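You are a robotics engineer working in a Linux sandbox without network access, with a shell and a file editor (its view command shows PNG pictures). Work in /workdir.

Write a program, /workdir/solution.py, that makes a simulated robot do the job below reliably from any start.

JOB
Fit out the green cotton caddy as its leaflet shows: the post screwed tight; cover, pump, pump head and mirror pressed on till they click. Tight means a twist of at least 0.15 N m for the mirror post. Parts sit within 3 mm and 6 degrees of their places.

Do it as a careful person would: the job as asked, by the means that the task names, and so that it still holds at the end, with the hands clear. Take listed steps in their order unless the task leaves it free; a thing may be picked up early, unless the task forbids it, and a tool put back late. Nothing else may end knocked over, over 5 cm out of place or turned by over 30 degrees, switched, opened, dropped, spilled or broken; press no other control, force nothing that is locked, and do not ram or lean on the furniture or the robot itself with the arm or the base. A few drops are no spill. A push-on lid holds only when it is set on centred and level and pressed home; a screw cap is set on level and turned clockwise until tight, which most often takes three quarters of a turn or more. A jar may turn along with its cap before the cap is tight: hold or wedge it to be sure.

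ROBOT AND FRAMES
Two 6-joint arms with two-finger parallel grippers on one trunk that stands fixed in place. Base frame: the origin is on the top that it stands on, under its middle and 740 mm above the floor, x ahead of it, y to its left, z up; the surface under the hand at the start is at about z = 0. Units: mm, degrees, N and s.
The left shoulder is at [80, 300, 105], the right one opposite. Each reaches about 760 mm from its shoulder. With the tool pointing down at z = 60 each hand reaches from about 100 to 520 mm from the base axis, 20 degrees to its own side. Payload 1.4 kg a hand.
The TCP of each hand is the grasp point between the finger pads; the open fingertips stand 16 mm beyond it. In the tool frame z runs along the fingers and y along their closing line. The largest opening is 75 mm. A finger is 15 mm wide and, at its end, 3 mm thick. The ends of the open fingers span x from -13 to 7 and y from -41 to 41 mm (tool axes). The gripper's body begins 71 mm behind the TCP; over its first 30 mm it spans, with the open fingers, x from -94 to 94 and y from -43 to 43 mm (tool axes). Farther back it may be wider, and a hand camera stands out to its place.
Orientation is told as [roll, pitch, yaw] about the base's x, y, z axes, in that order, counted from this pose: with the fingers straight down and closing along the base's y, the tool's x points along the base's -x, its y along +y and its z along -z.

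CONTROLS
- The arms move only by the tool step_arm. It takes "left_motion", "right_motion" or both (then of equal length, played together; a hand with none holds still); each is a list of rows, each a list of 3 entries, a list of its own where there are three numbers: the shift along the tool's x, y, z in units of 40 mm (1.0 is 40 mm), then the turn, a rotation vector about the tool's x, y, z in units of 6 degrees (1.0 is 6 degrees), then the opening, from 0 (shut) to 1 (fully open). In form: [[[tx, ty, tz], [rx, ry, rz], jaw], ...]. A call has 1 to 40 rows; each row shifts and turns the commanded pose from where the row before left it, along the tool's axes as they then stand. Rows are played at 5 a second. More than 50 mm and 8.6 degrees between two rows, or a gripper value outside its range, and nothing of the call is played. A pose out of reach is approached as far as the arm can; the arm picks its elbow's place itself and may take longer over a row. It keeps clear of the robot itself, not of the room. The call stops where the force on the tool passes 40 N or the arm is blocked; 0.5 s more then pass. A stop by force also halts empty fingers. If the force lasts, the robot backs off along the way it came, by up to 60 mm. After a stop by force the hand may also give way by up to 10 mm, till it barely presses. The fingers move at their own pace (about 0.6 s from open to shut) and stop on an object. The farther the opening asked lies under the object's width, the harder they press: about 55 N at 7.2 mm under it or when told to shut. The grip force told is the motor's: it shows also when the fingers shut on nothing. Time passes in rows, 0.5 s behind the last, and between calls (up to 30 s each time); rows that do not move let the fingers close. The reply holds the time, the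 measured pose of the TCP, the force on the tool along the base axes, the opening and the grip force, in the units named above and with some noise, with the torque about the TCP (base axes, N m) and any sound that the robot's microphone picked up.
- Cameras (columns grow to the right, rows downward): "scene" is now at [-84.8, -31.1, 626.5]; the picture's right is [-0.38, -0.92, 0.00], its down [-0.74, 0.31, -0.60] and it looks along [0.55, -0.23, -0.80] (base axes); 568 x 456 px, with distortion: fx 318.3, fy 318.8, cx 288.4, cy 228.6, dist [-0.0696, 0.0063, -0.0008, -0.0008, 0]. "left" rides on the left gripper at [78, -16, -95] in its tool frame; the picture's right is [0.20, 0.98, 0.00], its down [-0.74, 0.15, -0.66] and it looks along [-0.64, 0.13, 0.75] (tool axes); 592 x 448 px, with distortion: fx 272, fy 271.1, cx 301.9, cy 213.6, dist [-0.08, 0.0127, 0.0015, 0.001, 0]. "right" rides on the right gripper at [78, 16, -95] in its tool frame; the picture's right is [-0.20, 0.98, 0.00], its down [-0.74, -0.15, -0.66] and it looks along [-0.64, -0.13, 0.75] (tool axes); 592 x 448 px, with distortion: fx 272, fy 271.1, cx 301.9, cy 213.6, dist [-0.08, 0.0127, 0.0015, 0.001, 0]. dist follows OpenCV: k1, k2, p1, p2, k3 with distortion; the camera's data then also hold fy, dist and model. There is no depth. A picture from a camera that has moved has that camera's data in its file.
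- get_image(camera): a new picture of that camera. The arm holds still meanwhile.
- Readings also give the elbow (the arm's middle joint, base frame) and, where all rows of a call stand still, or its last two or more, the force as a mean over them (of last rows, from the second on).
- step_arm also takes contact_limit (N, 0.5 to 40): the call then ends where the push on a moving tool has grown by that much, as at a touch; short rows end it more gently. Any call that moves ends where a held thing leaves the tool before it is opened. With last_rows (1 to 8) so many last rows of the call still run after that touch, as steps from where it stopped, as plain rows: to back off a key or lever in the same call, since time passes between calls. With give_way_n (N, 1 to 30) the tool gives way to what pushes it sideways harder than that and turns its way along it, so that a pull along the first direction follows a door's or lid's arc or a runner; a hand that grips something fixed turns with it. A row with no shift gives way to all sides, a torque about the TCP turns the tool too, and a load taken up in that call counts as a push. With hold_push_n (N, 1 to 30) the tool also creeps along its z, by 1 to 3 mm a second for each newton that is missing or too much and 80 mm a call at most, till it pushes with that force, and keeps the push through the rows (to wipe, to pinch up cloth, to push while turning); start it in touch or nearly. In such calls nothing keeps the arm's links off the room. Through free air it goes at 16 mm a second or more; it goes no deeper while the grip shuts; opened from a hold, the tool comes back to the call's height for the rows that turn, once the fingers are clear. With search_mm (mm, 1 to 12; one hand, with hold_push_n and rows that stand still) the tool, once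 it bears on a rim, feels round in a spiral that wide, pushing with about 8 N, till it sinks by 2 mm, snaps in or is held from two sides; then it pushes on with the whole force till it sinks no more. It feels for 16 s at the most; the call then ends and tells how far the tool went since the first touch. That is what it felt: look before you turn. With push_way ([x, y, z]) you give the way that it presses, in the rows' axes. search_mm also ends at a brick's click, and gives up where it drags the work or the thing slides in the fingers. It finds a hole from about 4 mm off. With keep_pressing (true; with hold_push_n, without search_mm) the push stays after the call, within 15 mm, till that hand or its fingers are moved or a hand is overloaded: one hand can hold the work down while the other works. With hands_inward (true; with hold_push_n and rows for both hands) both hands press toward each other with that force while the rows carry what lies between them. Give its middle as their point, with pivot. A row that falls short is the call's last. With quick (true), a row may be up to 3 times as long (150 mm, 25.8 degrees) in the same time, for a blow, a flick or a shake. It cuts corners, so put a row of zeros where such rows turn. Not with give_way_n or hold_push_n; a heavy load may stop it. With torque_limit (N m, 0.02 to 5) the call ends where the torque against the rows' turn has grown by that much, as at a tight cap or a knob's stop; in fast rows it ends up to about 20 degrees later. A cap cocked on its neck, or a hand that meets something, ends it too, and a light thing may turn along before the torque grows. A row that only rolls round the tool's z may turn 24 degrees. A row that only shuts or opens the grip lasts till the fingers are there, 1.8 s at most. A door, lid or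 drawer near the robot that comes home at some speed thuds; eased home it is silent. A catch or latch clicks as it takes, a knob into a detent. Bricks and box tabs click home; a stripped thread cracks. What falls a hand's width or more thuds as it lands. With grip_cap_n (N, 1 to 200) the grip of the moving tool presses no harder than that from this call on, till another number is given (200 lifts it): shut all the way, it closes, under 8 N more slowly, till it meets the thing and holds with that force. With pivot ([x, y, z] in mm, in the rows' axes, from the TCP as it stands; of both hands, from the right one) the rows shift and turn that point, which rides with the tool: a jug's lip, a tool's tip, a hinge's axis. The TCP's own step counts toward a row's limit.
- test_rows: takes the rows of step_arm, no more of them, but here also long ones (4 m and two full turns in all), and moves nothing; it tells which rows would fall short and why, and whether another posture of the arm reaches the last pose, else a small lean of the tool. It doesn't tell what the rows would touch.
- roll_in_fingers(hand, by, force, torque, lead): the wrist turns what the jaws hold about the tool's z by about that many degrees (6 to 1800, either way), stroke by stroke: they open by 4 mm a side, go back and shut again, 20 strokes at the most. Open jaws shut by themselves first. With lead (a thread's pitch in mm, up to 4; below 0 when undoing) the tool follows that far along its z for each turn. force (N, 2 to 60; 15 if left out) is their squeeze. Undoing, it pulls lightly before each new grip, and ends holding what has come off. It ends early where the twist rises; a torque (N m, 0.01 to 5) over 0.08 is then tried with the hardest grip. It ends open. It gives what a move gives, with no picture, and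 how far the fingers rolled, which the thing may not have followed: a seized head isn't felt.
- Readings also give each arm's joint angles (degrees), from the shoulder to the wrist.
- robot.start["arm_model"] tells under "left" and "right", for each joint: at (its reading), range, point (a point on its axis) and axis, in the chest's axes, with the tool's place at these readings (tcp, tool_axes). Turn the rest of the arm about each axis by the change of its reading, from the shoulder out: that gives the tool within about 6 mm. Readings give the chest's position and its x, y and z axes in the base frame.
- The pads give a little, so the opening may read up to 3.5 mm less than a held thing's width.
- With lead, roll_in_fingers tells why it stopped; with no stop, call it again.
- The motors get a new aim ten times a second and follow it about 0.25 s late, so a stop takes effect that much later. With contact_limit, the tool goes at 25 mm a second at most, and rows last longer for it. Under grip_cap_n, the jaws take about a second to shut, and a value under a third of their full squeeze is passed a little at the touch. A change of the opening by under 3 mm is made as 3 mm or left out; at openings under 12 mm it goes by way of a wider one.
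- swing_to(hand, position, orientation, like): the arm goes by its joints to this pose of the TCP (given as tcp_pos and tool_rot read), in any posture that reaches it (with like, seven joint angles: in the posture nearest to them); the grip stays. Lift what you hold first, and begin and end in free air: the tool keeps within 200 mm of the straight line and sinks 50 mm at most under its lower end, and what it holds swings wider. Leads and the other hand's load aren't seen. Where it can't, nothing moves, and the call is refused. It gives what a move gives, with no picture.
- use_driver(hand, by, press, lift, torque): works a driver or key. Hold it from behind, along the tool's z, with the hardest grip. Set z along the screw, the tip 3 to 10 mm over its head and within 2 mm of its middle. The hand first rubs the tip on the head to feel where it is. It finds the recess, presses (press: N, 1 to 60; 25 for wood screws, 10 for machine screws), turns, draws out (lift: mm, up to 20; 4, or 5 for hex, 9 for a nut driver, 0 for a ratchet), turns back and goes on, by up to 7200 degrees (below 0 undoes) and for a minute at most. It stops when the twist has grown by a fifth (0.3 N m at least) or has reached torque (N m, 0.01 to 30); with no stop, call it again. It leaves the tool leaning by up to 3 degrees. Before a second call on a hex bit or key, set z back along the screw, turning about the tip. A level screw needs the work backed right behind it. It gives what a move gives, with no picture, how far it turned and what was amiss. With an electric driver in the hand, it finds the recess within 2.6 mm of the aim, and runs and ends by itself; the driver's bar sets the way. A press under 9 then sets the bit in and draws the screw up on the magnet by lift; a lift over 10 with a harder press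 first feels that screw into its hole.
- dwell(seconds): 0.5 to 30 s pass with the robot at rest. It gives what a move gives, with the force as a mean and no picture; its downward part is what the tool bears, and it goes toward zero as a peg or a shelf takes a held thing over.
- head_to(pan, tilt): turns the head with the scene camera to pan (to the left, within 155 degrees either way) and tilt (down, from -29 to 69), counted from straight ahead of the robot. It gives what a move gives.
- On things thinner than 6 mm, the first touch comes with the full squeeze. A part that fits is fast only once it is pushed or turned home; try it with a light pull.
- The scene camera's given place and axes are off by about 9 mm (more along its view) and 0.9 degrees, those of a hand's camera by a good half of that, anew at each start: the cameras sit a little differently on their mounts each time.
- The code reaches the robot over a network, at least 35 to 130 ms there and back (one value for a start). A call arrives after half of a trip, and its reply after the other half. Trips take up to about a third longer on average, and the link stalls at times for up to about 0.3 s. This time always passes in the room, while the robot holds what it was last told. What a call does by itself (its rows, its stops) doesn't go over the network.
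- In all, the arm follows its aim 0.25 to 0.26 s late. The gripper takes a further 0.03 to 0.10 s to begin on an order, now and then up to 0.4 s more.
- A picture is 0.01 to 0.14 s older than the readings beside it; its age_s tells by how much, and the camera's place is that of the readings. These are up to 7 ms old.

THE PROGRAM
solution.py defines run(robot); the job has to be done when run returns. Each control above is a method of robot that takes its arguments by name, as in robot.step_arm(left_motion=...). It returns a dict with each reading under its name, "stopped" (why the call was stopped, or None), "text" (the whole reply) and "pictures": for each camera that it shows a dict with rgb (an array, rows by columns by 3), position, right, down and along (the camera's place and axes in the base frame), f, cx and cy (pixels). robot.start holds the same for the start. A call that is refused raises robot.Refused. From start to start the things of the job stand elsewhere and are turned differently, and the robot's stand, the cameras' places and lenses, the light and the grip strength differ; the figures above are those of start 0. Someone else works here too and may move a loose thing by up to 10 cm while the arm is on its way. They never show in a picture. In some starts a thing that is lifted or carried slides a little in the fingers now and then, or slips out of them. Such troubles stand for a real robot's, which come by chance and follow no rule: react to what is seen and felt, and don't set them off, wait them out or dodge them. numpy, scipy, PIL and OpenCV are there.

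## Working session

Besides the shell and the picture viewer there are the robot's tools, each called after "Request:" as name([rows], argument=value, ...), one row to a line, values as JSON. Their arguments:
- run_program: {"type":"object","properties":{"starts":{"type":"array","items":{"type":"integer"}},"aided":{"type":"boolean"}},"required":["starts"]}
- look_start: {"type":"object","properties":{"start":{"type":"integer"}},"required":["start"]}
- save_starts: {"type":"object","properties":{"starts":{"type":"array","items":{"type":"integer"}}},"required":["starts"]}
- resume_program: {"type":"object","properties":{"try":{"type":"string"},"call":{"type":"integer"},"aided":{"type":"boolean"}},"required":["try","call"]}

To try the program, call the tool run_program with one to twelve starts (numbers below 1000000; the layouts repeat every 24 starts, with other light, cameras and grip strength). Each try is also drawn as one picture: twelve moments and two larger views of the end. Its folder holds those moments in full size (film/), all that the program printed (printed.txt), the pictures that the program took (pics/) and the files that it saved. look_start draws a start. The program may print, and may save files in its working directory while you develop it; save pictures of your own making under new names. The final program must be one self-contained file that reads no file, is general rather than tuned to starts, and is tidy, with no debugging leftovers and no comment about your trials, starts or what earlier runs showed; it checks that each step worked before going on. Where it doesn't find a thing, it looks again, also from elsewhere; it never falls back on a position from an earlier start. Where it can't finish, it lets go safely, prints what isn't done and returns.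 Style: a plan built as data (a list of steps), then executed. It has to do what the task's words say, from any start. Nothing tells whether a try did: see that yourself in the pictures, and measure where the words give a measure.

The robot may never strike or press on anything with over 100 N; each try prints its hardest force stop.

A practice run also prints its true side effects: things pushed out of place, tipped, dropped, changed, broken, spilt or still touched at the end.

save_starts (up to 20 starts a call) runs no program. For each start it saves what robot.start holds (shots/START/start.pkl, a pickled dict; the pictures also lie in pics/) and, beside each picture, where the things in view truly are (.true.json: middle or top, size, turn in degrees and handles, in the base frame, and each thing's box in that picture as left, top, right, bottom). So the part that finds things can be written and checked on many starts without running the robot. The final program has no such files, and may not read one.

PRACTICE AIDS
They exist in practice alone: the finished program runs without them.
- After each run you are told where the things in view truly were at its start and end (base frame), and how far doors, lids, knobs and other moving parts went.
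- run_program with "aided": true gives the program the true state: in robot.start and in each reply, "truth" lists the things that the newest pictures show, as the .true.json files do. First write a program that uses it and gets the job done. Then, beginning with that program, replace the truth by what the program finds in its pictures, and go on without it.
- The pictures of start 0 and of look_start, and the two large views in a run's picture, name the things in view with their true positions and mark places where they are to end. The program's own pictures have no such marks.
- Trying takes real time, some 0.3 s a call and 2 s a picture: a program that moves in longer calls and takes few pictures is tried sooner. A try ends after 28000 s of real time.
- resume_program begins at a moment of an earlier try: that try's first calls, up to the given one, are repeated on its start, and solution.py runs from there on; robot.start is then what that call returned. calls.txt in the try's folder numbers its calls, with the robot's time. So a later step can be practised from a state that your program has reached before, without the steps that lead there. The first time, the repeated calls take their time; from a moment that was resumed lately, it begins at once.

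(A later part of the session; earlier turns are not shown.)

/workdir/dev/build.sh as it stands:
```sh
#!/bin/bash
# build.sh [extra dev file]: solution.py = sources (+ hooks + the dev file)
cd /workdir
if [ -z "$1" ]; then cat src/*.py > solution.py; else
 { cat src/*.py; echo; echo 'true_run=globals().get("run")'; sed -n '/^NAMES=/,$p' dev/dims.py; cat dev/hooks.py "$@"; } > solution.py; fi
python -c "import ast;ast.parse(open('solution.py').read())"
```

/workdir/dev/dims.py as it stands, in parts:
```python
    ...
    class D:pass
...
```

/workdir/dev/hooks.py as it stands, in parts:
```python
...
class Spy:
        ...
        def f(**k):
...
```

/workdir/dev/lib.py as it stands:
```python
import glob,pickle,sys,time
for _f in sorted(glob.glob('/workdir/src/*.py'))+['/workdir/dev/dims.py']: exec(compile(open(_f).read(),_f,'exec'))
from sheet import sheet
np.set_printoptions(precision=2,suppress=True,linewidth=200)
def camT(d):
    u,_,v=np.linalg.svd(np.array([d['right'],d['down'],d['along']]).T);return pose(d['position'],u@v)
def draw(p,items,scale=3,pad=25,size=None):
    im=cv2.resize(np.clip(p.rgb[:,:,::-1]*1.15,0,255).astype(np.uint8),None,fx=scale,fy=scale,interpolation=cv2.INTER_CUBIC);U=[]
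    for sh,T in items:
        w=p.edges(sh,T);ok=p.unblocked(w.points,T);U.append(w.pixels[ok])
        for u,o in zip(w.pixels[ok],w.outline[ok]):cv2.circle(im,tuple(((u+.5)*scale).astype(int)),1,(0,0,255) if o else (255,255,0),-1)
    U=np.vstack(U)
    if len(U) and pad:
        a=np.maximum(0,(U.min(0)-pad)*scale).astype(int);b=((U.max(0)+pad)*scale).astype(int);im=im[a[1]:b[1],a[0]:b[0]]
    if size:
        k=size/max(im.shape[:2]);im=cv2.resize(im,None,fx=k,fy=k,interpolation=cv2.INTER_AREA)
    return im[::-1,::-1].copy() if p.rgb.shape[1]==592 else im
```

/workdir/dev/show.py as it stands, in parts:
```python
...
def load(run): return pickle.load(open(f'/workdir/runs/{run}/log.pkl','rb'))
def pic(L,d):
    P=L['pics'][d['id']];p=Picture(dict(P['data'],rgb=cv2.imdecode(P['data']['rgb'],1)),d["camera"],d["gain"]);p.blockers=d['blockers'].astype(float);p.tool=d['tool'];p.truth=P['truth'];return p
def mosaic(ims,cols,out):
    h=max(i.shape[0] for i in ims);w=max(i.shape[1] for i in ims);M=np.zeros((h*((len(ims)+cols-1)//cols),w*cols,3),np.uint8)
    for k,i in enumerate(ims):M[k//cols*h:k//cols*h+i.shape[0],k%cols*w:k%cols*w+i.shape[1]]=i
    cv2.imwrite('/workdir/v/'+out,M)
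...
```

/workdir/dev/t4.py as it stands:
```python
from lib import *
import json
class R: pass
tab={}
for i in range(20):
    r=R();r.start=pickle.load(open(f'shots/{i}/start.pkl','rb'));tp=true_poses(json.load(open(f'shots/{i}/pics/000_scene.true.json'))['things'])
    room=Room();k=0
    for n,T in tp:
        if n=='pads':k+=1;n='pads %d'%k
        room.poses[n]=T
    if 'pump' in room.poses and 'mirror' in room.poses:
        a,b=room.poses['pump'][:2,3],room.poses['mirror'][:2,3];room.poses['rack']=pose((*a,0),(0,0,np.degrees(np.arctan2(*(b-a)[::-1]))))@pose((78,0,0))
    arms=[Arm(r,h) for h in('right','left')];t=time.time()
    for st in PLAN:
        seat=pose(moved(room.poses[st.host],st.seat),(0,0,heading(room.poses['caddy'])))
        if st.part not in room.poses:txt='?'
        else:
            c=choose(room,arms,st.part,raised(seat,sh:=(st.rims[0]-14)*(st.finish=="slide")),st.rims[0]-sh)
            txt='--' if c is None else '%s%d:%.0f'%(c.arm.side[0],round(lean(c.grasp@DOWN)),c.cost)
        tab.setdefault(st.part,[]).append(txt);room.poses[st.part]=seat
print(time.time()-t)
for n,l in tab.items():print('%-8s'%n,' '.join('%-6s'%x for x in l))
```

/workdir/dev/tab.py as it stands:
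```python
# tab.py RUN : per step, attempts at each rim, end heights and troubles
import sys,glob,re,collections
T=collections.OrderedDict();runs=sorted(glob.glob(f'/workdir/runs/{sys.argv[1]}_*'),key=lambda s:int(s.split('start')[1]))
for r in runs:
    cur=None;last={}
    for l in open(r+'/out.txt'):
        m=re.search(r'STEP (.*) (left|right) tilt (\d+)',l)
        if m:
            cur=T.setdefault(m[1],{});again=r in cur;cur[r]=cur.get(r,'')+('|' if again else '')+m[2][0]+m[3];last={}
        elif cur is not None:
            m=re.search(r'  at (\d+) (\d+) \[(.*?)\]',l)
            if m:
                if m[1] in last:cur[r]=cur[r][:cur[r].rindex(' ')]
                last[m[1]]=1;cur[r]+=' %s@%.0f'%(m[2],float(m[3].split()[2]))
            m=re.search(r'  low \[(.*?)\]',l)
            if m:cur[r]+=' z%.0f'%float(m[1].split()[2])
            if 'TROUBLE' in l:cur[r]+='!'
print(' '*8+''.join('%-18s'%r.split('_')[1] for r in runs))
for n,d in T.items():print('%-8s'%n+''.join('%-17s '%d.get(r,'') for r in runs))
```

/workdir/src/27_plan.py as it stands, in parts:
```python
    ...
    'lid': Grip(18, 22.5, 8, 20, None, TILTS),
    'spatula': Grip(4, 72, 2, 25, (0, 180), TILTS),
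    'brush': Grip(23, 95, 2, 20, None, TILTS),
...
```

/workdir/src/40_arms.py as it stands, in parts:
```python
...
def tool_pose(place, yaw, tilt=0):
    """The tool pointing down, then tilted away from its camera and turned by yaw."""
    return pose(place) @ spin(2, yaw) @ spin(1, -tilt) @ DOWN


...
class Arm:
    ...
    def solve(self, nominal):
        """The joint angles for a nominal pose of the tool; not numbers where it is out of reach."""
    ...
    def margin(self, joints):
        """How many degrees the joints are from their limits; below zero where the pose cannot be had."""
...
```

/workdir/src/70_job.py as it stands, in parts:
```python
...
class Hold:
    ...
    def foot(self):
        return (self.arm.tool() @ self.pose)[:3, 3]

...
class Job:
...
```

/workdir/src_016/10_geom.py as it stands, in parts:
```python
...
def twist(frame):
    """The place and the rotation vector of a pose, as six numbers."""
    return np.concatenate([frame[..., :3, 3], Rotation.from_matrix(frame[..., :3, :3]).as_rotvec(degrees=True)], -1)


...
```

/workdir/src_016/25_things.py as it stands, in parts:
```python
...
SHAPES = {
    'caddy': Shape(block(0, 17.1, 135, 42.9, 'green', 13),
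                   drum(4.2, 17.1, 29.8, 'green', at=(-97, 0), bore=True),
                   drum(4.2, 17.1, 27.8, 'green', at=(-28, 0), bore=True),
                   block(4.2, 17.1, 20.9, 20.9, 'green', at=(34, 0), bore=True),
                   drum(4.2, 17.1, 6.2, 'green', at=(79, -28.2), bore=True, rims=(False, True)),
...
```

Request:
run_program(starts=[1,2,5,6,7,9,10,11], aided=true)

```text
start 1: the program ran to its end; ended at 135 s after 55 calls; force stops 0; side effects: none; picture: runs/017_start1/film.png
truly, at the start (base frame, mm): caddy base middle [268.0, -146.0, 16.0], turned -95.0 degrees; ring dish middle [368.0, -337.0, 7.0], turned -83.0 degrees; pad tube middle [293.0, 38.0, 39.0], turned -87.0 degrees; bud pot middle [387.0, -163.0, 20.0], turned -79.0 degrees; toner bottle middle [443.0, 108.0, 35.0], turned -112.0 degrees; cotton pad stack middle [206.0, 106.0, 15.0], turned -102.0 degrees; cotton pad stack middle [362.0, 133.0, 15.0], turned -96.0 degrees; cotton bud bundle middle [467.0, -122.0, 36.0], turned -94.0 degrees; tube lid middle [370.0, 48.0, 14.0], turned -88.0 degrees; cream spatula middle [293.0, -422.0, 68.0], turned -6.0 degrees; mirror post middle [275.0, -341.0, 49.0], turned -83.0 degrees; bud cover middle [398.0, -249.0, 27.0], turned -63.0 degrees; pump head middle [474.0, -347.0, 11.0], turned -97.0 degrees; swivel mirror middle [350.0, -429.0, 84.0], turned -96.0 degrees; drawer divider middle [411.0, 276.0, 17.0], turned -90.0 degrees; drawer divider middle [455.0, 276.0, 17.0], turned -90.0 degrees
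truly, at the end (base frame, mm): caddy base middle [268.0, -146.0, 16.0], turned -95.0 degrees; ring dish middle [368.0, -337.0, 7.0], turned -83.0 degrees; pad tube middle [293.0, 38.0, 39.0], turned -87.0 degrees; bud pot middle [387.0, -163.0, 20.0], turned -79.0 degrees; toner bottle middle [443.0, 108.0, 35.0], turned -112.0 degrees; cotton pad stack middle [206.0, 106.0, 15.0], turned -102.0 degrees; cotton pad stack middle [362.0, 133.0, 15.0], turned -96.0 degrees; cotton bud bundle middle [467.0, -122.0, 36.0], turned -94.0 degrees; tube lid middle [370.0, 48.0, 14.0], turned -88.0 degrees; face brush middle [244.0, -417.0, 78.0], turned -96.0 degrees; cream spatula middle [293.0, -422.0, 68.0], turned -6.0 degrees; mirror post middle [275.0, -341.0, 49.0], turned -83.0 degrees; toner pump middle [194.0, -411.0, 39.0], turned -96.0 degrees; bud cover middle [398.0, -249.0, 27.0], turned -63.0 degrees; pump head middle [474.0, -347.0, 11.0], turned -97.0 degrees; swivel mirror middle [350.0, -429.0, 84.0], turned -96.0 degrees
Traceback (most recent call last):
  File "solution.py", line 1421, in run
    try: main(Spy(robot))
         ~~~~^^^^^^^^^^^^
  File "solution.py", line 1430, in main
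    log(arm.side,'misfits',job.calibrate(arm))
                           ~~~~~~~~~~~~~^^^^^
  File "solution.py", line 1111, in calibrate
    arm.settle(tool, within=2)
    ~~~~~~~~~~^^^^^^^^^^^^^^^^
  File "solution.py", line 817, in settle
    raise Trouble('the %s arm does not get to its pose' % self.side)
<run_path>.Trouble: the left arm does not get to its pose

start 2: the program ran to its end; ended at 482 s after 231 calls; force stops 0; side effects: none; picture: runs/017_start2/film.png
truly, at the start (base frame, mm): caddy base middle [281.0, -55.0, 16.0], turned -87.0 degrees; ring dish middle [383.0, -45.0, 7.0], turned -94.0 degrees; pad tube middle [156.0, 36.0, 39.0], turned -68.0 degrees; bud pot middle [296.0, 129.0, 20.0], turned -93.0 degrees; toner bottle middle [532.0, 135.0, 35.0], turned -88.0 degrees; cotton pad stack middle [191.0, 202.0, 15.0], turned -88.0 degrees; cotton pad stack middle [455.0, 211.0, 15.0], turned -106.0 degrees; cotton bud bundle middle [454.0, 141.0, 36.0], turned -96.0 degrees; tube lid middle [392.0, 62.0, 14.0], turned -100.0 degrees; face brush middle [284.0, -344.0, 78.0], turned -99.0 degrees; cream spatula middle [334.0, -352.0, 68.0], turned -9.0 degrees; mirror post middle [182.0, -185.0, 49.0], turned -111.0 degrees; toner pump middle [235.0, -336.0, 39.0], turned -99.0 degrees; bud cover middle [457.0, -151.0, 27.0], turned -102.0 degrees; pump head middle [376.0, -148.0, 11.0], turned -72.0 degrees; swivel mirror middle [390.0, -361.0, 84.0], turned -99.0 degrees
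truly, at the end (base frame, mm): caddy base middle [281.0, -55.0, 16.0], turned -87.0 degrees; ring dish middle [298.0, -154.0, 26.0], turned -100.0 degrees; pad tube middle [156.0, 36.0, 39.0], turned -68.0 degrees; bud pot middle [279.0, -28.0, 25.0], turned -114.0 degrees; toner bottle middle [528.0, 186.0, 35.0], turned -88.0 degrees; cotton pad stack middle [191.0, 202.0, 15.0], turned -88.0 degrees; cotton pad stack middle [455.0, 211.0, 15.0], turned -106.0 degrees; cotton bud bundle middle [454.0, 141.0, 36.0], turned -96.0 degrees; tube lid middle [392.0, 62.0, 14.0], turned -100.0 degrees; face brush middle [284.0, -344.0, 78.0], turned -99.0 degrees; cream spatula middle [334.0, -352.0, 68.0], turned -9.0 degrees; mirror post middle [299.0, -154.0, 71.0], turned -56.0 degrees; toner pump middle [235.0, -336.0, 39.0], turned -99.0 degrees; bud cover middle [457.0, -151.0, 27.0], turned -102.0 degrees; pump head middle [376.0, -148.0, 11.0], turned -72.0 degrees; swivel mirror middle [390.0, -361.0, 84.0], turned -99.0 degrees
the bottle is not where it was

start 5: the program ran to its end; ended at 126 s after 55 calls; force stops 0; side effects: none; picture: runs/017_start5/film.png
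truly, at the start (base frame, mm): caddy base middle [264.0, -140.0, 16.0], turned -91.0 degrees; ring dish middle [361.0, -227.0, 7.0], turned -92.0 degrees; pad tube middle [299.0, 47.0, 39.0], turned -95.0 degrees; bud pot middle [439.0, -174.0, 20.0], turned -86.0 degrees; toner bottle middle [438.0, 103.0, 35.0], turned -96.0 degrees; cotton pad stack middle [260.0, 128.0, 15.0], turned -116.0 degrees; cotton pad stack middle [469.0, -14.0, 15.0], turned -88.0 degrees; cotton bud bundle middle [465.0, -91.0, 36.0], turned -93.0 degrees; tube lid middle [389.0, 1.0, 14.0], turned -78.0 degrees; face brush middle [313.0, -447.0, 78.0], turned -87.0 degrees; cream spatula middle [363.0, -445.0, 68.0], turned 3.0 degrees; mirror post middle [296.0, -355.0, 49.0], turned -122.0 degrees; bud cover middle [374.0, -301.0, 27.0], turned -96.0 degrees; pump head middle [452.0, -359.0, 11.0], turned -88.0 degrees; swivel mirror middle [420.0, -442.0, 84.0], turned -87.0 degrees; drawer divider middle [411.0, 276.0, 17.0], turned -90.0 degrees
truly, at the end (base frame, mm): caddy base middle [264.0, -140.0, 16.0], turned -91.0 degrees; ring dish middle [361.0, -227.0, 7.0], turned -92.0 degrees; pad tube middle [299.0, 47.0, 39.0], turned -95.0 degrees; bud pot middle [439.0, -174.0, 20.0], turned -86.0 degrees; toner bottle middle [438.0, 103.0, 35.0], turned -96.0 degrees; cotton pad stack middle [260.0, 128.0, 15.0], turned -116.0 degrees; cotton pad stack middle [469.0, -14.0, 15.0], turned -88.0 degrees; cotton bud bundle middle [465.0, -91.0, 36.0], turned -93.0 degrees; tube lid middle [389.0, 1.0, 14.0], turned -78.0 degrees; face brush middle [313.0, -447.0, 78.0], turned -87.0 degrees; cream spatula middle [363.0, -445.0, 68.0], turned 3.0 degrees; mirror post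 middle [296.0, -355.0, 49.0], turned -122.0 degrees; toner pump middle [263.0, -450.0, 39.0], turned -87.0 degrees; bud cover middle [374.0, -301.0, 27.0], turned -96.0 degrees; pump head middle [452.0, -359.0, 11.0], turned -88.0 degrees; swivel mirror middle [420.0, -442.0, 84.0], turned -87.0 degrees
main
    log(arm.side,'misfits',job.calibrate(arm))
                           ~~~~~~~~~~~~~^^^^^
  File "solution.py", line 1110, in calibrate
    self.travel(arm, tool, wanted=20 if sights else 35)
    ~~~~~~~~~~~^^^^^^^^^^^^^^^^^^^^^^^^^^^^^^^^^^^^^^^^
  File "solution.py", line 1081, in travel
    for leg in self.room.route(arm, goal, load, without, wanted):
               ~~~~~~~~~~~~~~~^^^^^^^^^^^^^^^^^^^^^^^^^^^^^^^^^^
  File "solution.py", line 893, in route
    raise Trouble('a pose is out of the %s hand\'s reach' % arm.side)
<run_path>.Trouble: a pose is out of the left hand's reach

start 6: the program ran to its end; ended at 563 s after 295 calls; force stops 0; side effects: none; picture: runs/017_start6/film.png
truly, at the start (base frame, mm): caddy base middle [248.0, -52.0, 16.0], turned -96.0 degrees; ring dish middle [420.0, -61.0, 7.0], turned -115.0 degrees; pad tube middle [251.0, 140.0, 39.0], turned -86.0 degrees; bud pot middle [366.0, 41.0, 20.0], turned -76.0 degrees; toner bottle middle [501.0, 185.0, 35.0], turned -67.0 degrees; cotton pad stack middle [150.0, 216.0, 15.0], turned -102.0 degrees; cotton pad stack middle [402.0, 221.0, 15.0], turned -106.0 degrees; cotton bud bundle middle [454.0, 101.0, 36.0], turned -68.0 degrees; tube lid middle [329.0, 142.0, 14.0], turned -84.0 degrees; face brush middle [320.0, -340.0, 78.0], turned -95.0 degrees; cream spatula middle [370.0, -345.0, 68.0], turned -5.0 degrees; mirror post middle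 [184.0, -247.0, 49.0], turned -103.0 degrees; toner pump middle [270.0, -336.0, 39.0], turned -95.0 degrees; bud cover middle [380.0, -230.0, 27.0], turned -81.0 degrees; pump head middle [424.0, -160.0, 11.0], turned -87.0 degrees; swivel mirror middle [426.0, -350.0, 84.0], turned -95.0 degrees
truly, at the end (base frame, mm): caddy base middle [248.0, -52.0, 16.0], turned -96.0 degrees; ring dish middle [250.0, -152.0, 26.0], turned -111.0 degrees; pad tube middle [257.0, 44.0, 44.0], turned -97.0 degrees; bud pot middle [250.0, -25.0, 25.0], turned -96.0 degrees; toner bottle middle [244.0, -86.0, 40.0], turned 173.0 degrees; cotton pad stack middle [153.0, 215.0, 15.0], turned -102.0 degrees; cotton pad stack middle [402.0, 221.0, 15.0], turned -106.0 degrees; cotton bud bundle middle [454.0, 101.0, 36.0], turned -68.0 degrees; tube lid middle [329.0, 142.0, 14.0], turned -84.0 degrees; face brush middle [320.0, -340.0, 78.0], turned -95.0 degrees; cream spatula middle [370.0, -345.0, 68.0], turned -5.0 degrees; mirror post middle [251.0, -152.0, 71.0], turned 18.0 degrees; toner pump middle [270.0, -336.0, 39.0], turned -95.0 degrees; bud cover middle [380.0, -230.0, 27.0], turned -81.0 degrees; pump head middle [424.0, -160.0, 11.0], turned -87.0 degrees; swivel mirror middle [426.0, -350.0, 84.0], turned -95.0 degrees
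the pads 1 is not in the hand as it should be

start 7: the program ran to its end; ended at 523 s after 260 calls; force stops 0; side effects: none; picture: runs/017_start7/film.png
truly, at the start (base frame, mm): caddy base middle [280.0, -47.0, 16.0], turned -93.0 degrees; ring dish middle [385.0, -96.0, 7.0], turned -119.0 degrees; pad tube middle [201.0, 173.0, 39.0], turned -59.0 degrees; bud pot middle [440.0, -2.0, 20.0], turned -96.0 degrees; toner bottle middle [478.0, 171.0, 35.0], turned -71.0 degrees; cotton pad stack middle [295.0, 228.0, 15.0], turned -71.0 degrees; cotton pad stack middle [379.0, 225.0, 15.0], turned -64.0 degrees; cotton bud bundle middle [488.0, 81.0, 36.0], turned -101.0 degrees; tube lid middle [387.0, 109.0, 14.0], turned -124.0 degrees; face brush middle [378.0, -303.0, 78.0], turned -108.0 degrees; cream spatula middle [425.0, -319.0, 68.0], turned -18.0 degrees; mirror post middle [174.0, -223.0, 49.0], turned -109.0 degrees; toner pump middle [330.0, -288.0, 39.0], turned -108.0 degrees; bud cover middle [472.0, -105.0, 27.0], turned -87.0 degrees; pump head middle [381.0, -191.0, 11.0], turned -115.0 degrees; swivel mirror middle [480.0, -336.0, 84.0], turned -108.0 degrees
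truly, at the end (base frame, mm): caddy base middle [280.0, -48.0, 16.0], turned -93.0 degrees; ring dish middle [287.0, -147.0, 26.0], turned -102.0 degrees; pad tube middle [142.0, 110.0, 39.0], turned -61.0 degrees; bud pot middle [281.0, -20.0, 25.0], turned -83.0 degrees; toner bottle middle [278.0, -81.0, 40.0], turned 176.0 degrees; cotton pad stack middle [295.0, 228.0, 15.0], turned -71.0 degrees; cotton pad stack middle [379.0, 225.0, 15.0], turned -64.0 degrees; cotton bud bundle middle [488.0, 81.0, 36.0], turned -101.0 degrees; tube lid middle [387.0, 109.0, 14.0], turned -124.0 degrees; face brush middle [378.0, -303.0, 78.0], turned -108.0 degrees; cream spatula middle [425.0, -319.0, 68.0], turned -18.0 degrees; mirror post middle [287.0, -147.0, 71.0], turned -93.0 degrees; toner pump middle [330.0, -288.0, 39.0], turned -108.0 degrees; bud cover middle [472.0, -105.0, 27.0], turned -87.0 degrees; pump head middle [381.0, -191.0, 11.0], turned -115.0 degrees; swivel mirror middle [480.0, -336.0, 84.0], turned -108.0 degrees
the tube is not where it was

start 9: the program ran to its end; ended at 117 s after 49 calls; force stops 0; side effects: none; picture: runs/017_start9/film.png
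truly, at the start (base frame, mm): caddy base middle [289.0, -153.0, 16.0], turned -88.0 degrees; ring dish middle [323.0, -340.0, 7.0], turned -97.0 degrees; pad tube middle [286.0, 49.0, 39.0], turned -88.0 degrees; bud pot middle [451.0, -154.0, 20.0], turned -85.0 degrees; toner bottle middle [452.0, 73.0, 35.0], turned -102.0 degrees; cotton pad stack middle [214.0, 132.0, 15.0], turned -61.0 degrees; cotton pad stack middle [343.0, 137.0, 15.0], turned -99.0 degrees; cotton bud bundle middle [472.0, -50.0, 36.0], turned -85.0 degrees; tube lid middle [373.0, 40.0, 14.0], turned -85.0 degrees; cream spatula middle [300.0, -434.0, 68.0], turned 6.0 degrees; mirror post middle [226.0, -340.0, 49.0], turned -65.0 degrees; toner pump middle [200.0, -445.0, 39.0], turned -84.0 degrees; bud cover middle [457.0, -229.0, 27.0], turned -93.0 degrees; pump head middle [408.0, -320.0, 11.0], turned -57.0 degrees; swivel mirror middle [356.0, -428.0, 84.0], turned -84.0 degrees; drawer divider middle [411.0, 276.0, 17.0], turned -90.0 degrees
truly, at the end (base frame, mm): caddy base middle [289.0, -153.0, 16.0], turned -88.0 degrees; ring dish middle [323.0, -340.0, 7.0], turned -97.0 degrees; pad tube middle [286.0, 49.0, 39.0], turned -88.0 degrees; bud pot middle [451.0, -154.0, 20.0], turned -85.0 degrees; toner bottle middle [452.0, 73.0, 35.0], turned -102.0 degrees; cotton pad stack middle [214.0, 132.0, 15.0], turned -61.0 degrees; cotton pad stack middle [343.0, 137.0, 15.0], turned -99.0 degrees; cotton bud bundle middle [472.0, -50.0, 36.0], turned -85.0 degrees; tube lid middle [373.0, 40.0, 14.0], turned -85.0 degrees; face brush middle [250.0, -439.0, 78.0], turned -84.0 degrees; cream spatula middle [300.0, -434.0, 68.0], turned 6.0 degrees; mirror post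 middle [226.0, -340.0, 49.0], turned -65.0 degrees; toner pump middle [200.0, -445.0, 39.0], turned -84.0 degrees; bud cover middle [457.0, -229.0, 27.0], turned -93.0 degrees; pump head middle [408.0, -320.0, 11.0], turned -57.0 degrees; swivel mirror middle [356.0, -428.0, 84.0], turned -84.0 degrees
Traceback (most recent call last):
  File "solution.py", line 1421, in run
    try: main(Spy(robot))
         ~~~~^^^^^^^^^^^^
  File "solution.py", line 1430, in main
    log(arm.side,'misfits',job.calibrate(arm))
                           ~~~~~~~~~~~~~^^^^^
  File "solution.py", line 1111, in calibrate
    arm.settle(tool, within=2)
    ~~~~~~~~~~^^^^^^^^^^^^^^^^
  File "solution.py", line 817, in settle
    raise Trouble('the %s arm does not get to its pose' % self.side)
<run_path>.Trouble: the left arm does not get to its pose

start 10: the program ran to its end; ended at 977 s after 568 calls; force stops 0; side effects: none; picture: runs/017_start10/film.png
truly, at the start (base frame, mm): caddy base middle [265.0, -53.0, 16.0], turned -85.0 degrees; ring dish middle [378.0, -96.0, 7.0], turned -89.0 degrees; pad tube middle [226.0, 140.0, 39.0], turned -70.0 degrees; bud pot middle [458.0, -42.0, 20.0], turned -80.0 degrees; toner bottle middle [485.0, 185.0, 35.0], turned -89.0 degrees; cotton pad stack middle [230.0, 244.0, 15.0], turned -82.0 degrees; cotton pad stack middle [318.0, 150.0, 15.0], turned -64.0 degrees; cotton bud bundle middle [413.0, 117.0, 36.0], turned -109.0 degrees; tube lid middle [373.0, 5.0, 14.0], turned -81.0 degrees; face brush middle [364.0, -311.0, 78.0], turned -104.0 degrees; cream spatula middle [412.0, -323.0, 68.0], turned -14.0 degrees; mirror post middle [198.0, -241.0, 49.0], turned -84.0 degrees; toner pump middle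 [315.0, -300.0, 39.0], turned -104.0 degrees; bud cover middle [468.0, -140.0, 27.0], turned -83.0 degrees; pump head middle [417.0, -220.0, 11.0], turned -79.0 degrees; swivel mirror middle [468.0, -336.0, 84.0], turned -104.0 degrees
truly, at the end (base frame, mm): caddy base middle [265.0, -53.0, 16.0], turned -85.0 degrees; ring dish middle [286.0, -150.0, 25.0], turned -87.0 degrees; pad tube middle [258.0, 43.0, 44.0], turned -79.0 degrees; bud pot middle [263.0, -26.0, 25.0], turned -58.0 degrees; toner bottle middle [267.0, -87.0, 40.0], turned -175.0 degrees; cotton pad stack middle [258.0, 42.0, 24.0], turned -119.0 degrees; cotton pad stack middle [258.0, 43.0, 54.0], turned -88.0 degrees; cotton bud bundle middle [262.0, -26.0, 45.0], turned -140.0 degrees; tube lid middle [258.0, 42.0, 90.0], turned -61.0 degrees; face brush middle [243.0, -134.0, 57.0], turned -55.0 degrees; cream spatula middle [246.0, -169.0, 47.0], turned 95.0 degrees; mirror post middle [286.0, -151.0, 71.0], turned -51.0 degrees; toner pump middle [267.0, -87.0, 58.0], turned -40.0 degrees; bud cover middle [263.0, -26.0, 62.0], turned -33.0 degrees; pump head middle [267.0, -87.0, 94.0], turned -44.0 degrees; swivel mirror middle [286.0, -151.0, 151.0], turned -85.0 degrees

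start 11: the program ran to its end; ended at 472 s after 228 calls; force stops 0; side effects: none; picture: runs/017_start11/film.png
truly, at the start (base frame, mm): caddy base middle [263.0, -58.0, 16.0], turned -96.0 degrees; ring dish middle [443.0, -67.0, 7.0], turned -60.0 degrees; pad tube middle [195.0, 141.0, 39.0], turned -99.0 degrees; bud pot middle [394.0, 39.0, 20.0], turned -90.0 degrees; toner bottle middle [449.0, 214.0, 35.0], turned -94.0 degrees; cotton pad stack middle [216.0, 260.0, 15.0], turned -103.0 degrees; cotton pad stack middle [367.0, 222.0, 15.0], turned -77.0 degrees; cotton bud bundle middle [472.0, 21.0, 36.0], turned -73.0 degrees; tube lid middle [369.0, 142.0, 14.0], turned -91.0 degrees; face brush middle [321.0, -326.0, 78.0], turned -109.0 degrees; cream spatula middle [368.0, -342.0, 68.0], turned -19.0 degrees; mirror post middle [239.0, -225.0, 49.0], turned -91.0 degrees; toner pump middle [274.0, -309.0, 39.0], turned -109.0 degrees; bud cover middle [382.0, -152.0, 27.0], turned -103.0 degrees; pump head middle [474.0, -200.0, 11.0], turned -99.0 degrees; swivel mirror middle [422.0, -361.0, 84.0], turned -109.0 degrees
truly, at the end (base frame, mm): caddy base middle [264.0, -59.0, 16.0], turned -97.0 degrees; ring dish middle [265.0, -158.0, 26.0], turned -26.0 degrees; pad tube middle [189.0, 137.0, 39.0], turned -105.0 degrees; bud pot middle [268.0, -31.0, 25.0], turned -124.0 degrees; toner bottle middle [454.0, 137.0, 35.0], turned -97.0 degrees; cotton pad stack middle [216.0, 260.0, 15.0], turned -103.0 degrees; cotton pad stack middle [367.0, 222.0, 15.0], turned -77.0 degrees; cotton bud bundle middle [472.0, 21.0, 36.0], turned -73.0 degrees; tube lid middle [369.0, 142.0, 14.0], turned -91.0 degrees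; face brush middle [321.0, -326.0, 78.0], turned -109.0 degrees; cream spatula middle [368.0, -342.0, 68.0], turned -19.0 degrees; mirror post middle [266.0, -159.0, 71.0], turned -16.0 degrees; toner pump middle [274.0, -309.0, 39.0], turned -109.0 degrees; bud cover middle [382.0, -152.0, 27.0], turned -103.0 degrees; pump head middle [474.0, -200.0, 11.0], turned -99.0 degrees; swivel mirror middle [422.0, -361.0, 84.0], turned -109.0 degrees
the bottle is not where it was
```

```bash
cd /workdir; python dev/tab.py 017; for s in 2 7 11 6; do echo == $s; grep -h "TRUTH\|SAYS\|SLID" runs/017_start$s/out.txt | cut -c1-170 | head -8; tail -9 runs/017_start$s/out.txt | cut -c1-190; done
```

```text
        start1            start2            start5            start6            start7            start9            start10           start11           
dish                      r5 1@6 z-1                          r5 1@6 z-0        r10 1@6 z-1                         r5 1@6 z0         r10 1@6 z0        
post                      r0 1@4 z4                           r0 1@4 z4         r0 1@4 z4                           r0 1@3 z3         r0 1@4 z4         
pot                       l5 1@4 z-0                          l5 1@7 z-0        r10 1@5 z-0                         r10 1@8 z0        l5 1@7 z0         
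bottle                    l25!                                l15 2@4 z-1       l15 1@5 z-1                         l15 1@3 z-1       l15!              
tube                                                          l10 1@5 z-0       l10!                                l10 1@4 z-0                         
pads 1                                                        l5!                                                   l5 1@67                             
pads 2                                                                                                              l5 1@38                             
bundle                                                                                                              l10 1@29 z-1                        
pump                                                                                                                r15 1@45 1@6 z0                     
cover                                                                                                               r10 1@41 1@3 z-0                    
head                                                                                                                r5 1@6 z-0                          
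lid                                                                                                                 l5 1@2 z-1                          
spatula                                                                                                             r10 2@9 z-0                         
brush                                                                                                               r10 1@8 z0                          
mirror                                                                                                              r10 1@3 z1                          
== 2
[225 473]   caddy [ 0.4  0.7 -0.5  0.   0.   0. ] [0.63, 0.96, 478.0]
[225 473]   seated [ 0.5 -0.5  0.3  0.   0.3 -0. ] [0.66, 0.63, 258.0]
[225 473]   true [(array([-27.1,  -0.6,   5. ]), 0)]
[225 473] SNAP 3
[225 473] STEP bottle left tilt 25 cost 5.5
[230 481]   part [-1.5 -1.3  0.   0.   0.  -4.8] [0.09, 0.0, 209.0]
[230 481] TROUBLE the bottle is not where it was
[231 481] [('toner bottle', [528.0, 186.0, 35.0], 0)]
[231 481] real s 451
== 7
[254 516]   caddy [-1.1  1.6  0.4  0.  -0.   0.3] [0.8, 0.71, 236.0]
[254 516]   seated [ 0.3  0.1 -1.7  0.1 -0.7  0.1] [0.54, 0.62, 172.0]
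[254 516]   true [(array([33.1, -0.3,  5. ]), 0)]
[254 516] SNAP 4
[254 516] STEP tube left tilt 10 cost 1.8
[259 523]   part [ 1.  -0.8 -0.1  0.   0.  -0. ] [0.11, 0.0, 200.0]
[259 523] TROUBLE the tube is not where it was
[260 523] [('pad tube', [142.0, 110.0, 39.0], 0)]
[260 523] real s 480
== 11
[194 422]    TRUTH pad tube [195.0, 141.0, 39.0] -> [189.0, 137.0, 39.0] yaw -105.0 tilt 0
[209 446]   SLID
[222 464]   caddy [-1.7  1.   0.2  0.  -0.   0.2] [0.65, 0.95, 582.0]
[222 464]   seated [ 0.1 -0.2 -0.1 -0.1  0.1 -0. ] [0.69, 0.65, 253.0]
[222 464]   true [(array([-28.3,   0.6,   5. ]), 0)]
[222 464] SNAP 3
[222 464] STEP bottle left tilt 15 cost 3.8
[227 472]   part [-2.8 -2.7 -0.1  0.   0.   0.9] [0.12, 0.0, 241.0]
[227 472] TROUBLE the bottle is not where it was
[228 472] [('toner bottle', [454.0, 137.0, 35.0], 0)]
[228 472] real s 461
== 6
[289 555]    SAYS step_arm None left hand out of reach, approached as far as the arm can: row 3 (row 3: the arm would meet the robot's body; short by 6.0 mm and 1.0 degre
[294 562]   SLID
[289 555]    SAYS step_arm None left hand out of reach, approached as far as the arm can: row 3 (row 3: the arm would meet the robot's body; short by 6.0 mm and 1.0 degrees)
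[290 555]   part [-0.1  0.1 -0.3  0.   0.   0. ] [0.73, 0.92, 172.0]
[290 555]   grasp off [ -1.7  -0.5 -12.7  -0.   -0.    0.3]
[292 562]   width 0.0 0.1
[294 562]   held [-1.   1.1  0.   1.7  0.5 -0. ] [0.31, 0.73, 161.0] wide [ -0.7   1.9 -19.5  -0.7   0.3  -0. ] 0.86 0.0
[294 562]   SLID
[294 562] TROUBLE the pads 1 is not in the hand as it should be
[295 562] [('cotton pad stack', [153.0, 215.0, 15.0], 0), ('cotton pad stack', [402.0, 221.0, 15.0], 0)]
[295 562] real s 537
```

```bash
cd /workdir; grep -h "SAYS" runs/017_start{1,5,9}/out.txt | cut -c1-330 | head -8; grep -B3 -A3 SLID runs/017_start11/out.txt | cut -c1-170;  grep -A12 "STEP spatula" runs/017_start10/out.txt | cut -c1-170; grep -A26 "STEP mirror" runs/017_start10/out.txt | cut -c1-170
```

```text
[205 442]   grasp off [-0.8 -0.  -1.   0.1 -0.1  0. ]
[207 446]   width 53.0 23.6
[209 446]   held [-1.9 -0.4 -1.2 -0.1 -2.1 -0. ] [0.52, 0.87, 393.0] wide [-0.  -0.  -5.3 -0.4 -0.6 -0. ] 0.68 53.0
[209 446]   SLID
[211 449]   held [-0.1 -0.1  0.  -0.   0.3 -0. ] [0.61, 0.55, 396.0] wide [-0.1 -0.1  0.  -0.   0.4 -0. ] 0.61 53.0
[211 449]   caddy [ 1.4  0.6  0.1  0.  -0.1 -0. ] [0.66, 0.96, 542.0]
[213 452]   held [-0.1 -0.1  0.  -0.   0.3 -0. ] [0.59, 0.51, 396.0] wide [-0.1 -0.1  0.1 -0.   0.3 -0. ] 0.59 53.0
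[477 844] STEP spatula right tilt 10 cost 2.9
[483 856]   part [ 0.1  2.3 -0.  -0.2 -0.2  0.5] [0.81, 0.96, 68.0]
[485 857]   part [-0.   0.3 -0.   0.1  0.2  0.1] [0.78, 0.9, 71.0]
[487 860]   part [ 0.   1.1 -0.1  0.6  0.  -0.3] [0.3, 0.51, 71.0]
[487 860]   grasp off [ 2.6 -0.7 -0.5  0.6  0.4 -0.3]
[489 863]   width 3.3 27.1
[491 864]   held [ 0.4  0.2  0.  -0.9 -1.  -0.1] [0.75, 0.64, 82.0] wide [ -1.3   0.4  -8.3  -3.  -13.3   0.7] 0.67 3.3
[495 874]   held [ 0.3  0.2 -0.  -0.9 -1.1  0. ] [0.66, 0.56, 104.0] wide [-0.5  0.2 -6.7 -1.5 -5.   0.2] 0.67 3.3
[495 874]   caddy [-0.1 -0.8  0.2  0.1  0.  -0. ] [0.65, 0.6, 192.0]
[497 876]   held [ 0.3  0.2  0.  -0.9 -0.8 -0. ] [0.62, 0.57, 104.0] wide [ -1.8   0.5 -18.6  -2.2  -6.1  -0.4] 0.65 3.3
[497 876]   caddy [ 0.  -0.4 -0.   0.  -0.   0.1] [0.67, 0.56, 173.0]
[497 876]   at 15 0 [-1.2  0.9 20.5]
[499 880]   held [ 0.3  0.2 -0.  -1.  -1.  -0. ] [0.61, 0.56, 104.0] wide [ -0.6   0.4 -11.6  -1.2  -0.9  -0.3] 0.65 3.3
[536 932] STEP mirror right tilt 10 cost 2.8
[541 939]   part [-0.6 -0.2 -0.6  0.   0.   0.7] [0.45, 0.38, 268.0]
[543 941]   part [-0.   0.3 -0.6  0.   0.   0.1] [0.45, 0.36, 281.0]
[545 943]   part [-0.3  0.7 -0.9  0.   0.  -0.1] [0.55, 0.29, 310.0]
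[545 943]   grasp off [ 3.1 -0.2 -0.9 -0.1  0.3 -0.1]
[547 947]   width 62.8 54.1
[549 948]   held [ 0.8 -0.   0.5 -0.3  0.6  0.1] [0.48, 0.25, 321.0] wide [ 0.8 -0.   0.5 -0.4  0.6  0.1] 0.48 62.8
[551 951]   held [ 0.7 -0.   0.5 -0.2  0.7 -0. ] [0.58, 0.67, 321.0] wide [ 0.7 -0.   0.6 -0.3  0.6  0. ] 0.58 62.8
[551 951]   caddy [ 1.2 -0.2 -0.3  0.   0.  -0. ] [0.63, 1.0, 107.0]
[551 951]   host [-0.5  0.1 -0.  -0.1  0.1 -0. ] [0.58, 0.96, 148.0]
[553 954]   held [ 0.7 -0.   0.5 -0.2  0.7  0. ] [0.56, 0.68, 321.0] wide [ 0.7 -0.   0.5 -0.2  0.7  0.1] 0.56 62.8
[553 954]   caddy [ 0.9 -0.1 -0.2  0.   0.  -0.1] [0.66, 0.79, 133.0]
[553 954]   host [-0.4  0.3  0.  -0.1  0.  -0. ] [0.66, 0.95, 129.0]
[553 954]   at 10 0 [-3.4  0.4 14.5]
[555 958]   held [ 0.7 -0.   0.5 -0.3  0.8  0.1] [0.54, 0.66, 321.0] wide [ 0.7 -0.   0.6 -0.3  0.7  0.1] 0.55 62.8
[555 958]   caddy [ 1.7  0.5 -0.2  0.   0.  -0.2] [0.65, 0.8, 131.0]
[555 958]   host [-0.4  0.1 -0.  -0.1  0.  -0. ] [0.63, 0.94, 131.0]
[555 958]   at 10 1 [-0.4  0.2  3.4] bias [ 1.8 -0.3  0. ] lag 0.4 [3.6 3.3 3. ]
[557 961]   push 8 [-0.6  0.6  2.1] [0.4 0.7 9.5]
[558 962]   push 12 [-0.7  0.7  1.5] [ 2.   1.1 13.4]
[559 964]   push 16 [-0.7  0.1  1.1] [ 0.7  1.  15.9]
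[560 965]    SAYS step_arm None heard: snap
[560 965]   push 20 [-0.5 -0.1  0.4] [ 1.3  1.3 20.2]
[561 966]   low [-0.8  1.1  1.4]
[565 970]   caddy [ 0.7 -0.5 -0.3  0.   0.  -0. ] [0.66, 1.0, 99.0]
[565 970]   host [-0.4  0.   0.  -0.2 -0.1  0. ] [0.58, 0.93, 108.0]
[565 970]   seated [-0.1 -0.3  1.6 -0.7 -0.3  0. ] [0.55, 0.58, 292.0]
```

```bash
cd /workdir/dev; python - <<'E'
from show import *
L=load('017_start10');ims=[]
for n in (485,487,491,497):
    fs=[f for f in L['fits'] if f['n']==n and f['name']=='spatula'];f=fs[0];p=pic(L,f['pics'][0])
    ims.append(draw(p,[(SHAPES['spatula'],f['match'][0])],4,30,560))
mosaic(ims,4,'s.png')
L=load('017_start1')
for c in L['calls'][-4:]:print(c['n'],c['rd']['left_joint angles'],c['rd']['left_tcp_pos'],c['rd']['left_ft_force'],c['rd']['stopped'],len(c['k']['left_motion']))
E
```

```text
52 [65.9, 24.0, 0.0, 69.2, 77.1, 109.2, 12.1] [253.7, -21.0, 154.6] [-1.3, 5.9, -3.3] None 8
53 [66.0, 24.6, 0.0, 69.1, 77.2, 109.3, 11.5] [254.2, -21.6, 151.1] [-0.9, 2.5, -2.7] None 12
54 [66.2, 24.8, 0.0, 67.5, 78.5, 109.6, 11.4] [254.3, -21.9, 157.2] [1.9, 0.1, -0.2] None 12
55 [65.6, 24.8, 0.0, 68.8, 77.5, 109.3, 11.0] [256.5, -20.1, 151.6] [-1.0, -0.8, 0.1] None 12
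```

View /workdir/v/s.png

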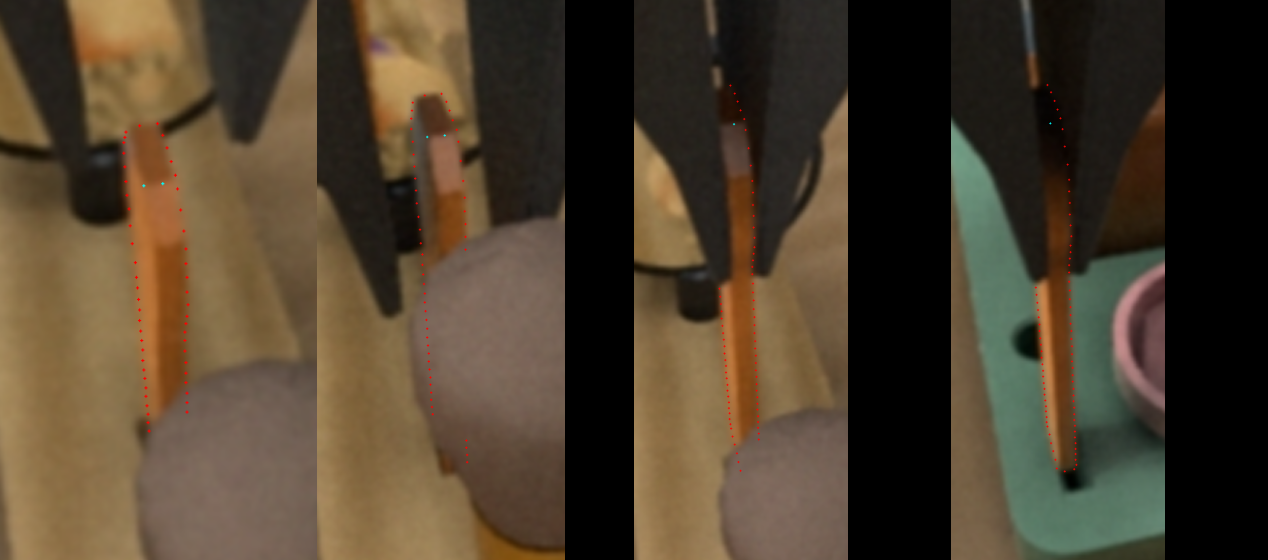

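```bash
cd /workdir; sed -i "s/'spatula': Grip(4, 72, 2, 25, (0, 180), TILTS)/'spatula': Grip(18, 75, 2, 25, (90, 270), TILTS)/" src/27_plan.py; python dev/t4.py | grep "spatula\|brush"; python dev/t5.py 3:spatula | head -12
cat > dev/x5.py <<'E'
def main(robot):
    job=Job(robot);rng=np.random.default_rng(0);D=LOG['tests']=[]
    for arm in job.arms.values():
        n=0
        while n<700:
            a=np.radians(rng.uniform(-100,30))*(1 if arm.side=='left' else -1);r=rng.uniform(80,230)
            T=tool_pose(arm.foot[:3,3]*[1,1,0]+[r*np.cos(a),r*np.sin(a),rng.choice([12,18,25,40,60,90,130])],np.degrees(a)+rng.uniform(-115,115),rng.uniform(0,35))
            q=arm.solve(T)
            if not np.isfinite(q).all() or np.minimum(q-arm.limits[:,0],arm.limits[:,1]-q).min()<1 or not -8<arm.margin(q)<14: continue
            n+=1;s=twist(inv(arm.aim)@T);w=rng.uniform(.4,1)
            rd=robot.r.test_rows(**{arm.side+'_motion':[[list(s[:3]/40),list(s[3:]/6),w]]})
            D.append((arm.side,T,q,w,rd['text']))
E
dev/build.sh dev/x5.py
```

```text
spatula  --     r10:10 r25:6  r25:6  r25:6  r15:7  r25:7  r25:6  r5:7   r25:4  r25:6  r25:6  r25:6  r20:7  r25:6  r20:4  r5:7   r25:6  r25:6  r25:5 
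brush    r10:2  ?      r10:2  r10:1  r10:2  r10:2  r10:2  r10:2  r10:2  ?      r10:2  r10:1  r10:2  r10:2  r10:1  ?      r10:1  r10:2  r10:2  r10:2 
3:spatula [ 341. -331.   24.] 7 seat [ 222.9  -165.59    3.  ] -83
  right 0 [(np.float64(2.3), -83), (inf, None)]
  right 5 [(np.float64(2.4), -83), (inf, None)]
  right 10 [(np.float64(2.5), -83), (np.float64(6.9), 7)]
  right 15 [(np.float64(2.5), -83), (np.float64(2.1), 7)]
  right 20 [(np.float64(2.5), -83), (np.float64(1.0), 7)]
  right 25 [(np.float64(2.5), -83), (np.float64(0.5), 7)]
  right 30 [(np.float64(2.4), -83), (np.float64(0.3), 7)]
  right 35 [(np.float64(2.3), -83), (np.float64(0.3), 7)]
```

Request:
run_program(starts=[6], aided=true)

```text
start 6: the program ran to its end; ended at 88 s after 1400 calls; force stops 0; side effects: none; picture: runs/018_start6/film.png
truly, at the start (base frame, mm): caddy base middle [248.0, -52.0, 16.0], turned -96.0 degrees; ring dish middle [420.0, -61.0, 7.0], turned -115.0 degrees; pad tube middle [251.0, 140.0, 39.0], turned -86.0 degrees; bud pot middle [366.0, 41.0, 20.0], turned -76.0 degrees; toner bottle middle [501.0, 185.0, 35.0], turned -67.0 degrees; cotton pad stack middle [150.0, 216.0, 15.0], turned -102.0 degrees; cotton pad stack middle [402.0, 221.0, 15.0], turned -106.0 degrees; cotton bud bundle middle [454.0, 101.0, 36.0], turned -68.0 degrees; tube lid middle [329.0, 142.0, 14.0], turned -84.0 degrees; face brush middle [320.0, -340.0, 78.0], turned -95.0 degrees; cream spatula middle [370.0, -345.0, 68.0], turned -5.0 degrees; mirror post middle [184.0, -247.0, 49.0], turned -103.0 degrees; toner pump middle [270.0, -336.0, 39.0], turned -95.0 degrees; bud cover middle [380.0, -230.0, 27.0], turned -81.0 degrees; pump head middle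 [424.0, -160.0, 11.0], turned -87.0 degrees; swivel mirror middle [426.0, -350.0, 84.0], turned -95.0 degrees
truly, at the end (base frame, mm): caddy base middle [248.0, -52.0, 16.0], turned -96.0 degrees; ring dish middle [420.0, -61.0, 7.0], turned -115.0 degrees; pad tube middle [251.0, 140.0, 39.0], turned -86.0 degrees; bud pot middle [366.0, 41.0, 20.0], turned -76.0 degrees; toner bottle middle [501.0, 185.0, 35.0], turned -67.0 degrees; cotton pad stack middle [150.0, 216.0, 15.0], turned -102.0 degrees; cotton pad stack middle [402.0, 221.0, 15.0], turned -106.0 degrees; cotton bud bundle middle [454.0, 101.0, 36.0], turned -68.0 degrees; tube lid middle [329.0, 142.0, 14.0], turned -84.0 degrees; face brush middle [320.0, -340.0, 78.0], turned -95.0 degrees; cream spatula middle [370.0, -345.0, 68.0], turned -5.0 degrees; mirror post middle [184.0, -247.0, 49.0], turned -103.0 degrees; toner pump middle [270.0, -336.0, 39.0], turned -95.0 degrees; bud cover middle [380.0, -230.0, 27.0], turned -81.0 degrees; pump head middle [424.0, -160.0, 11.0], turned -87.0 degrees; swivel mirror middle [426.0, -350.0, 84.0], turned -95.0 degrees
```

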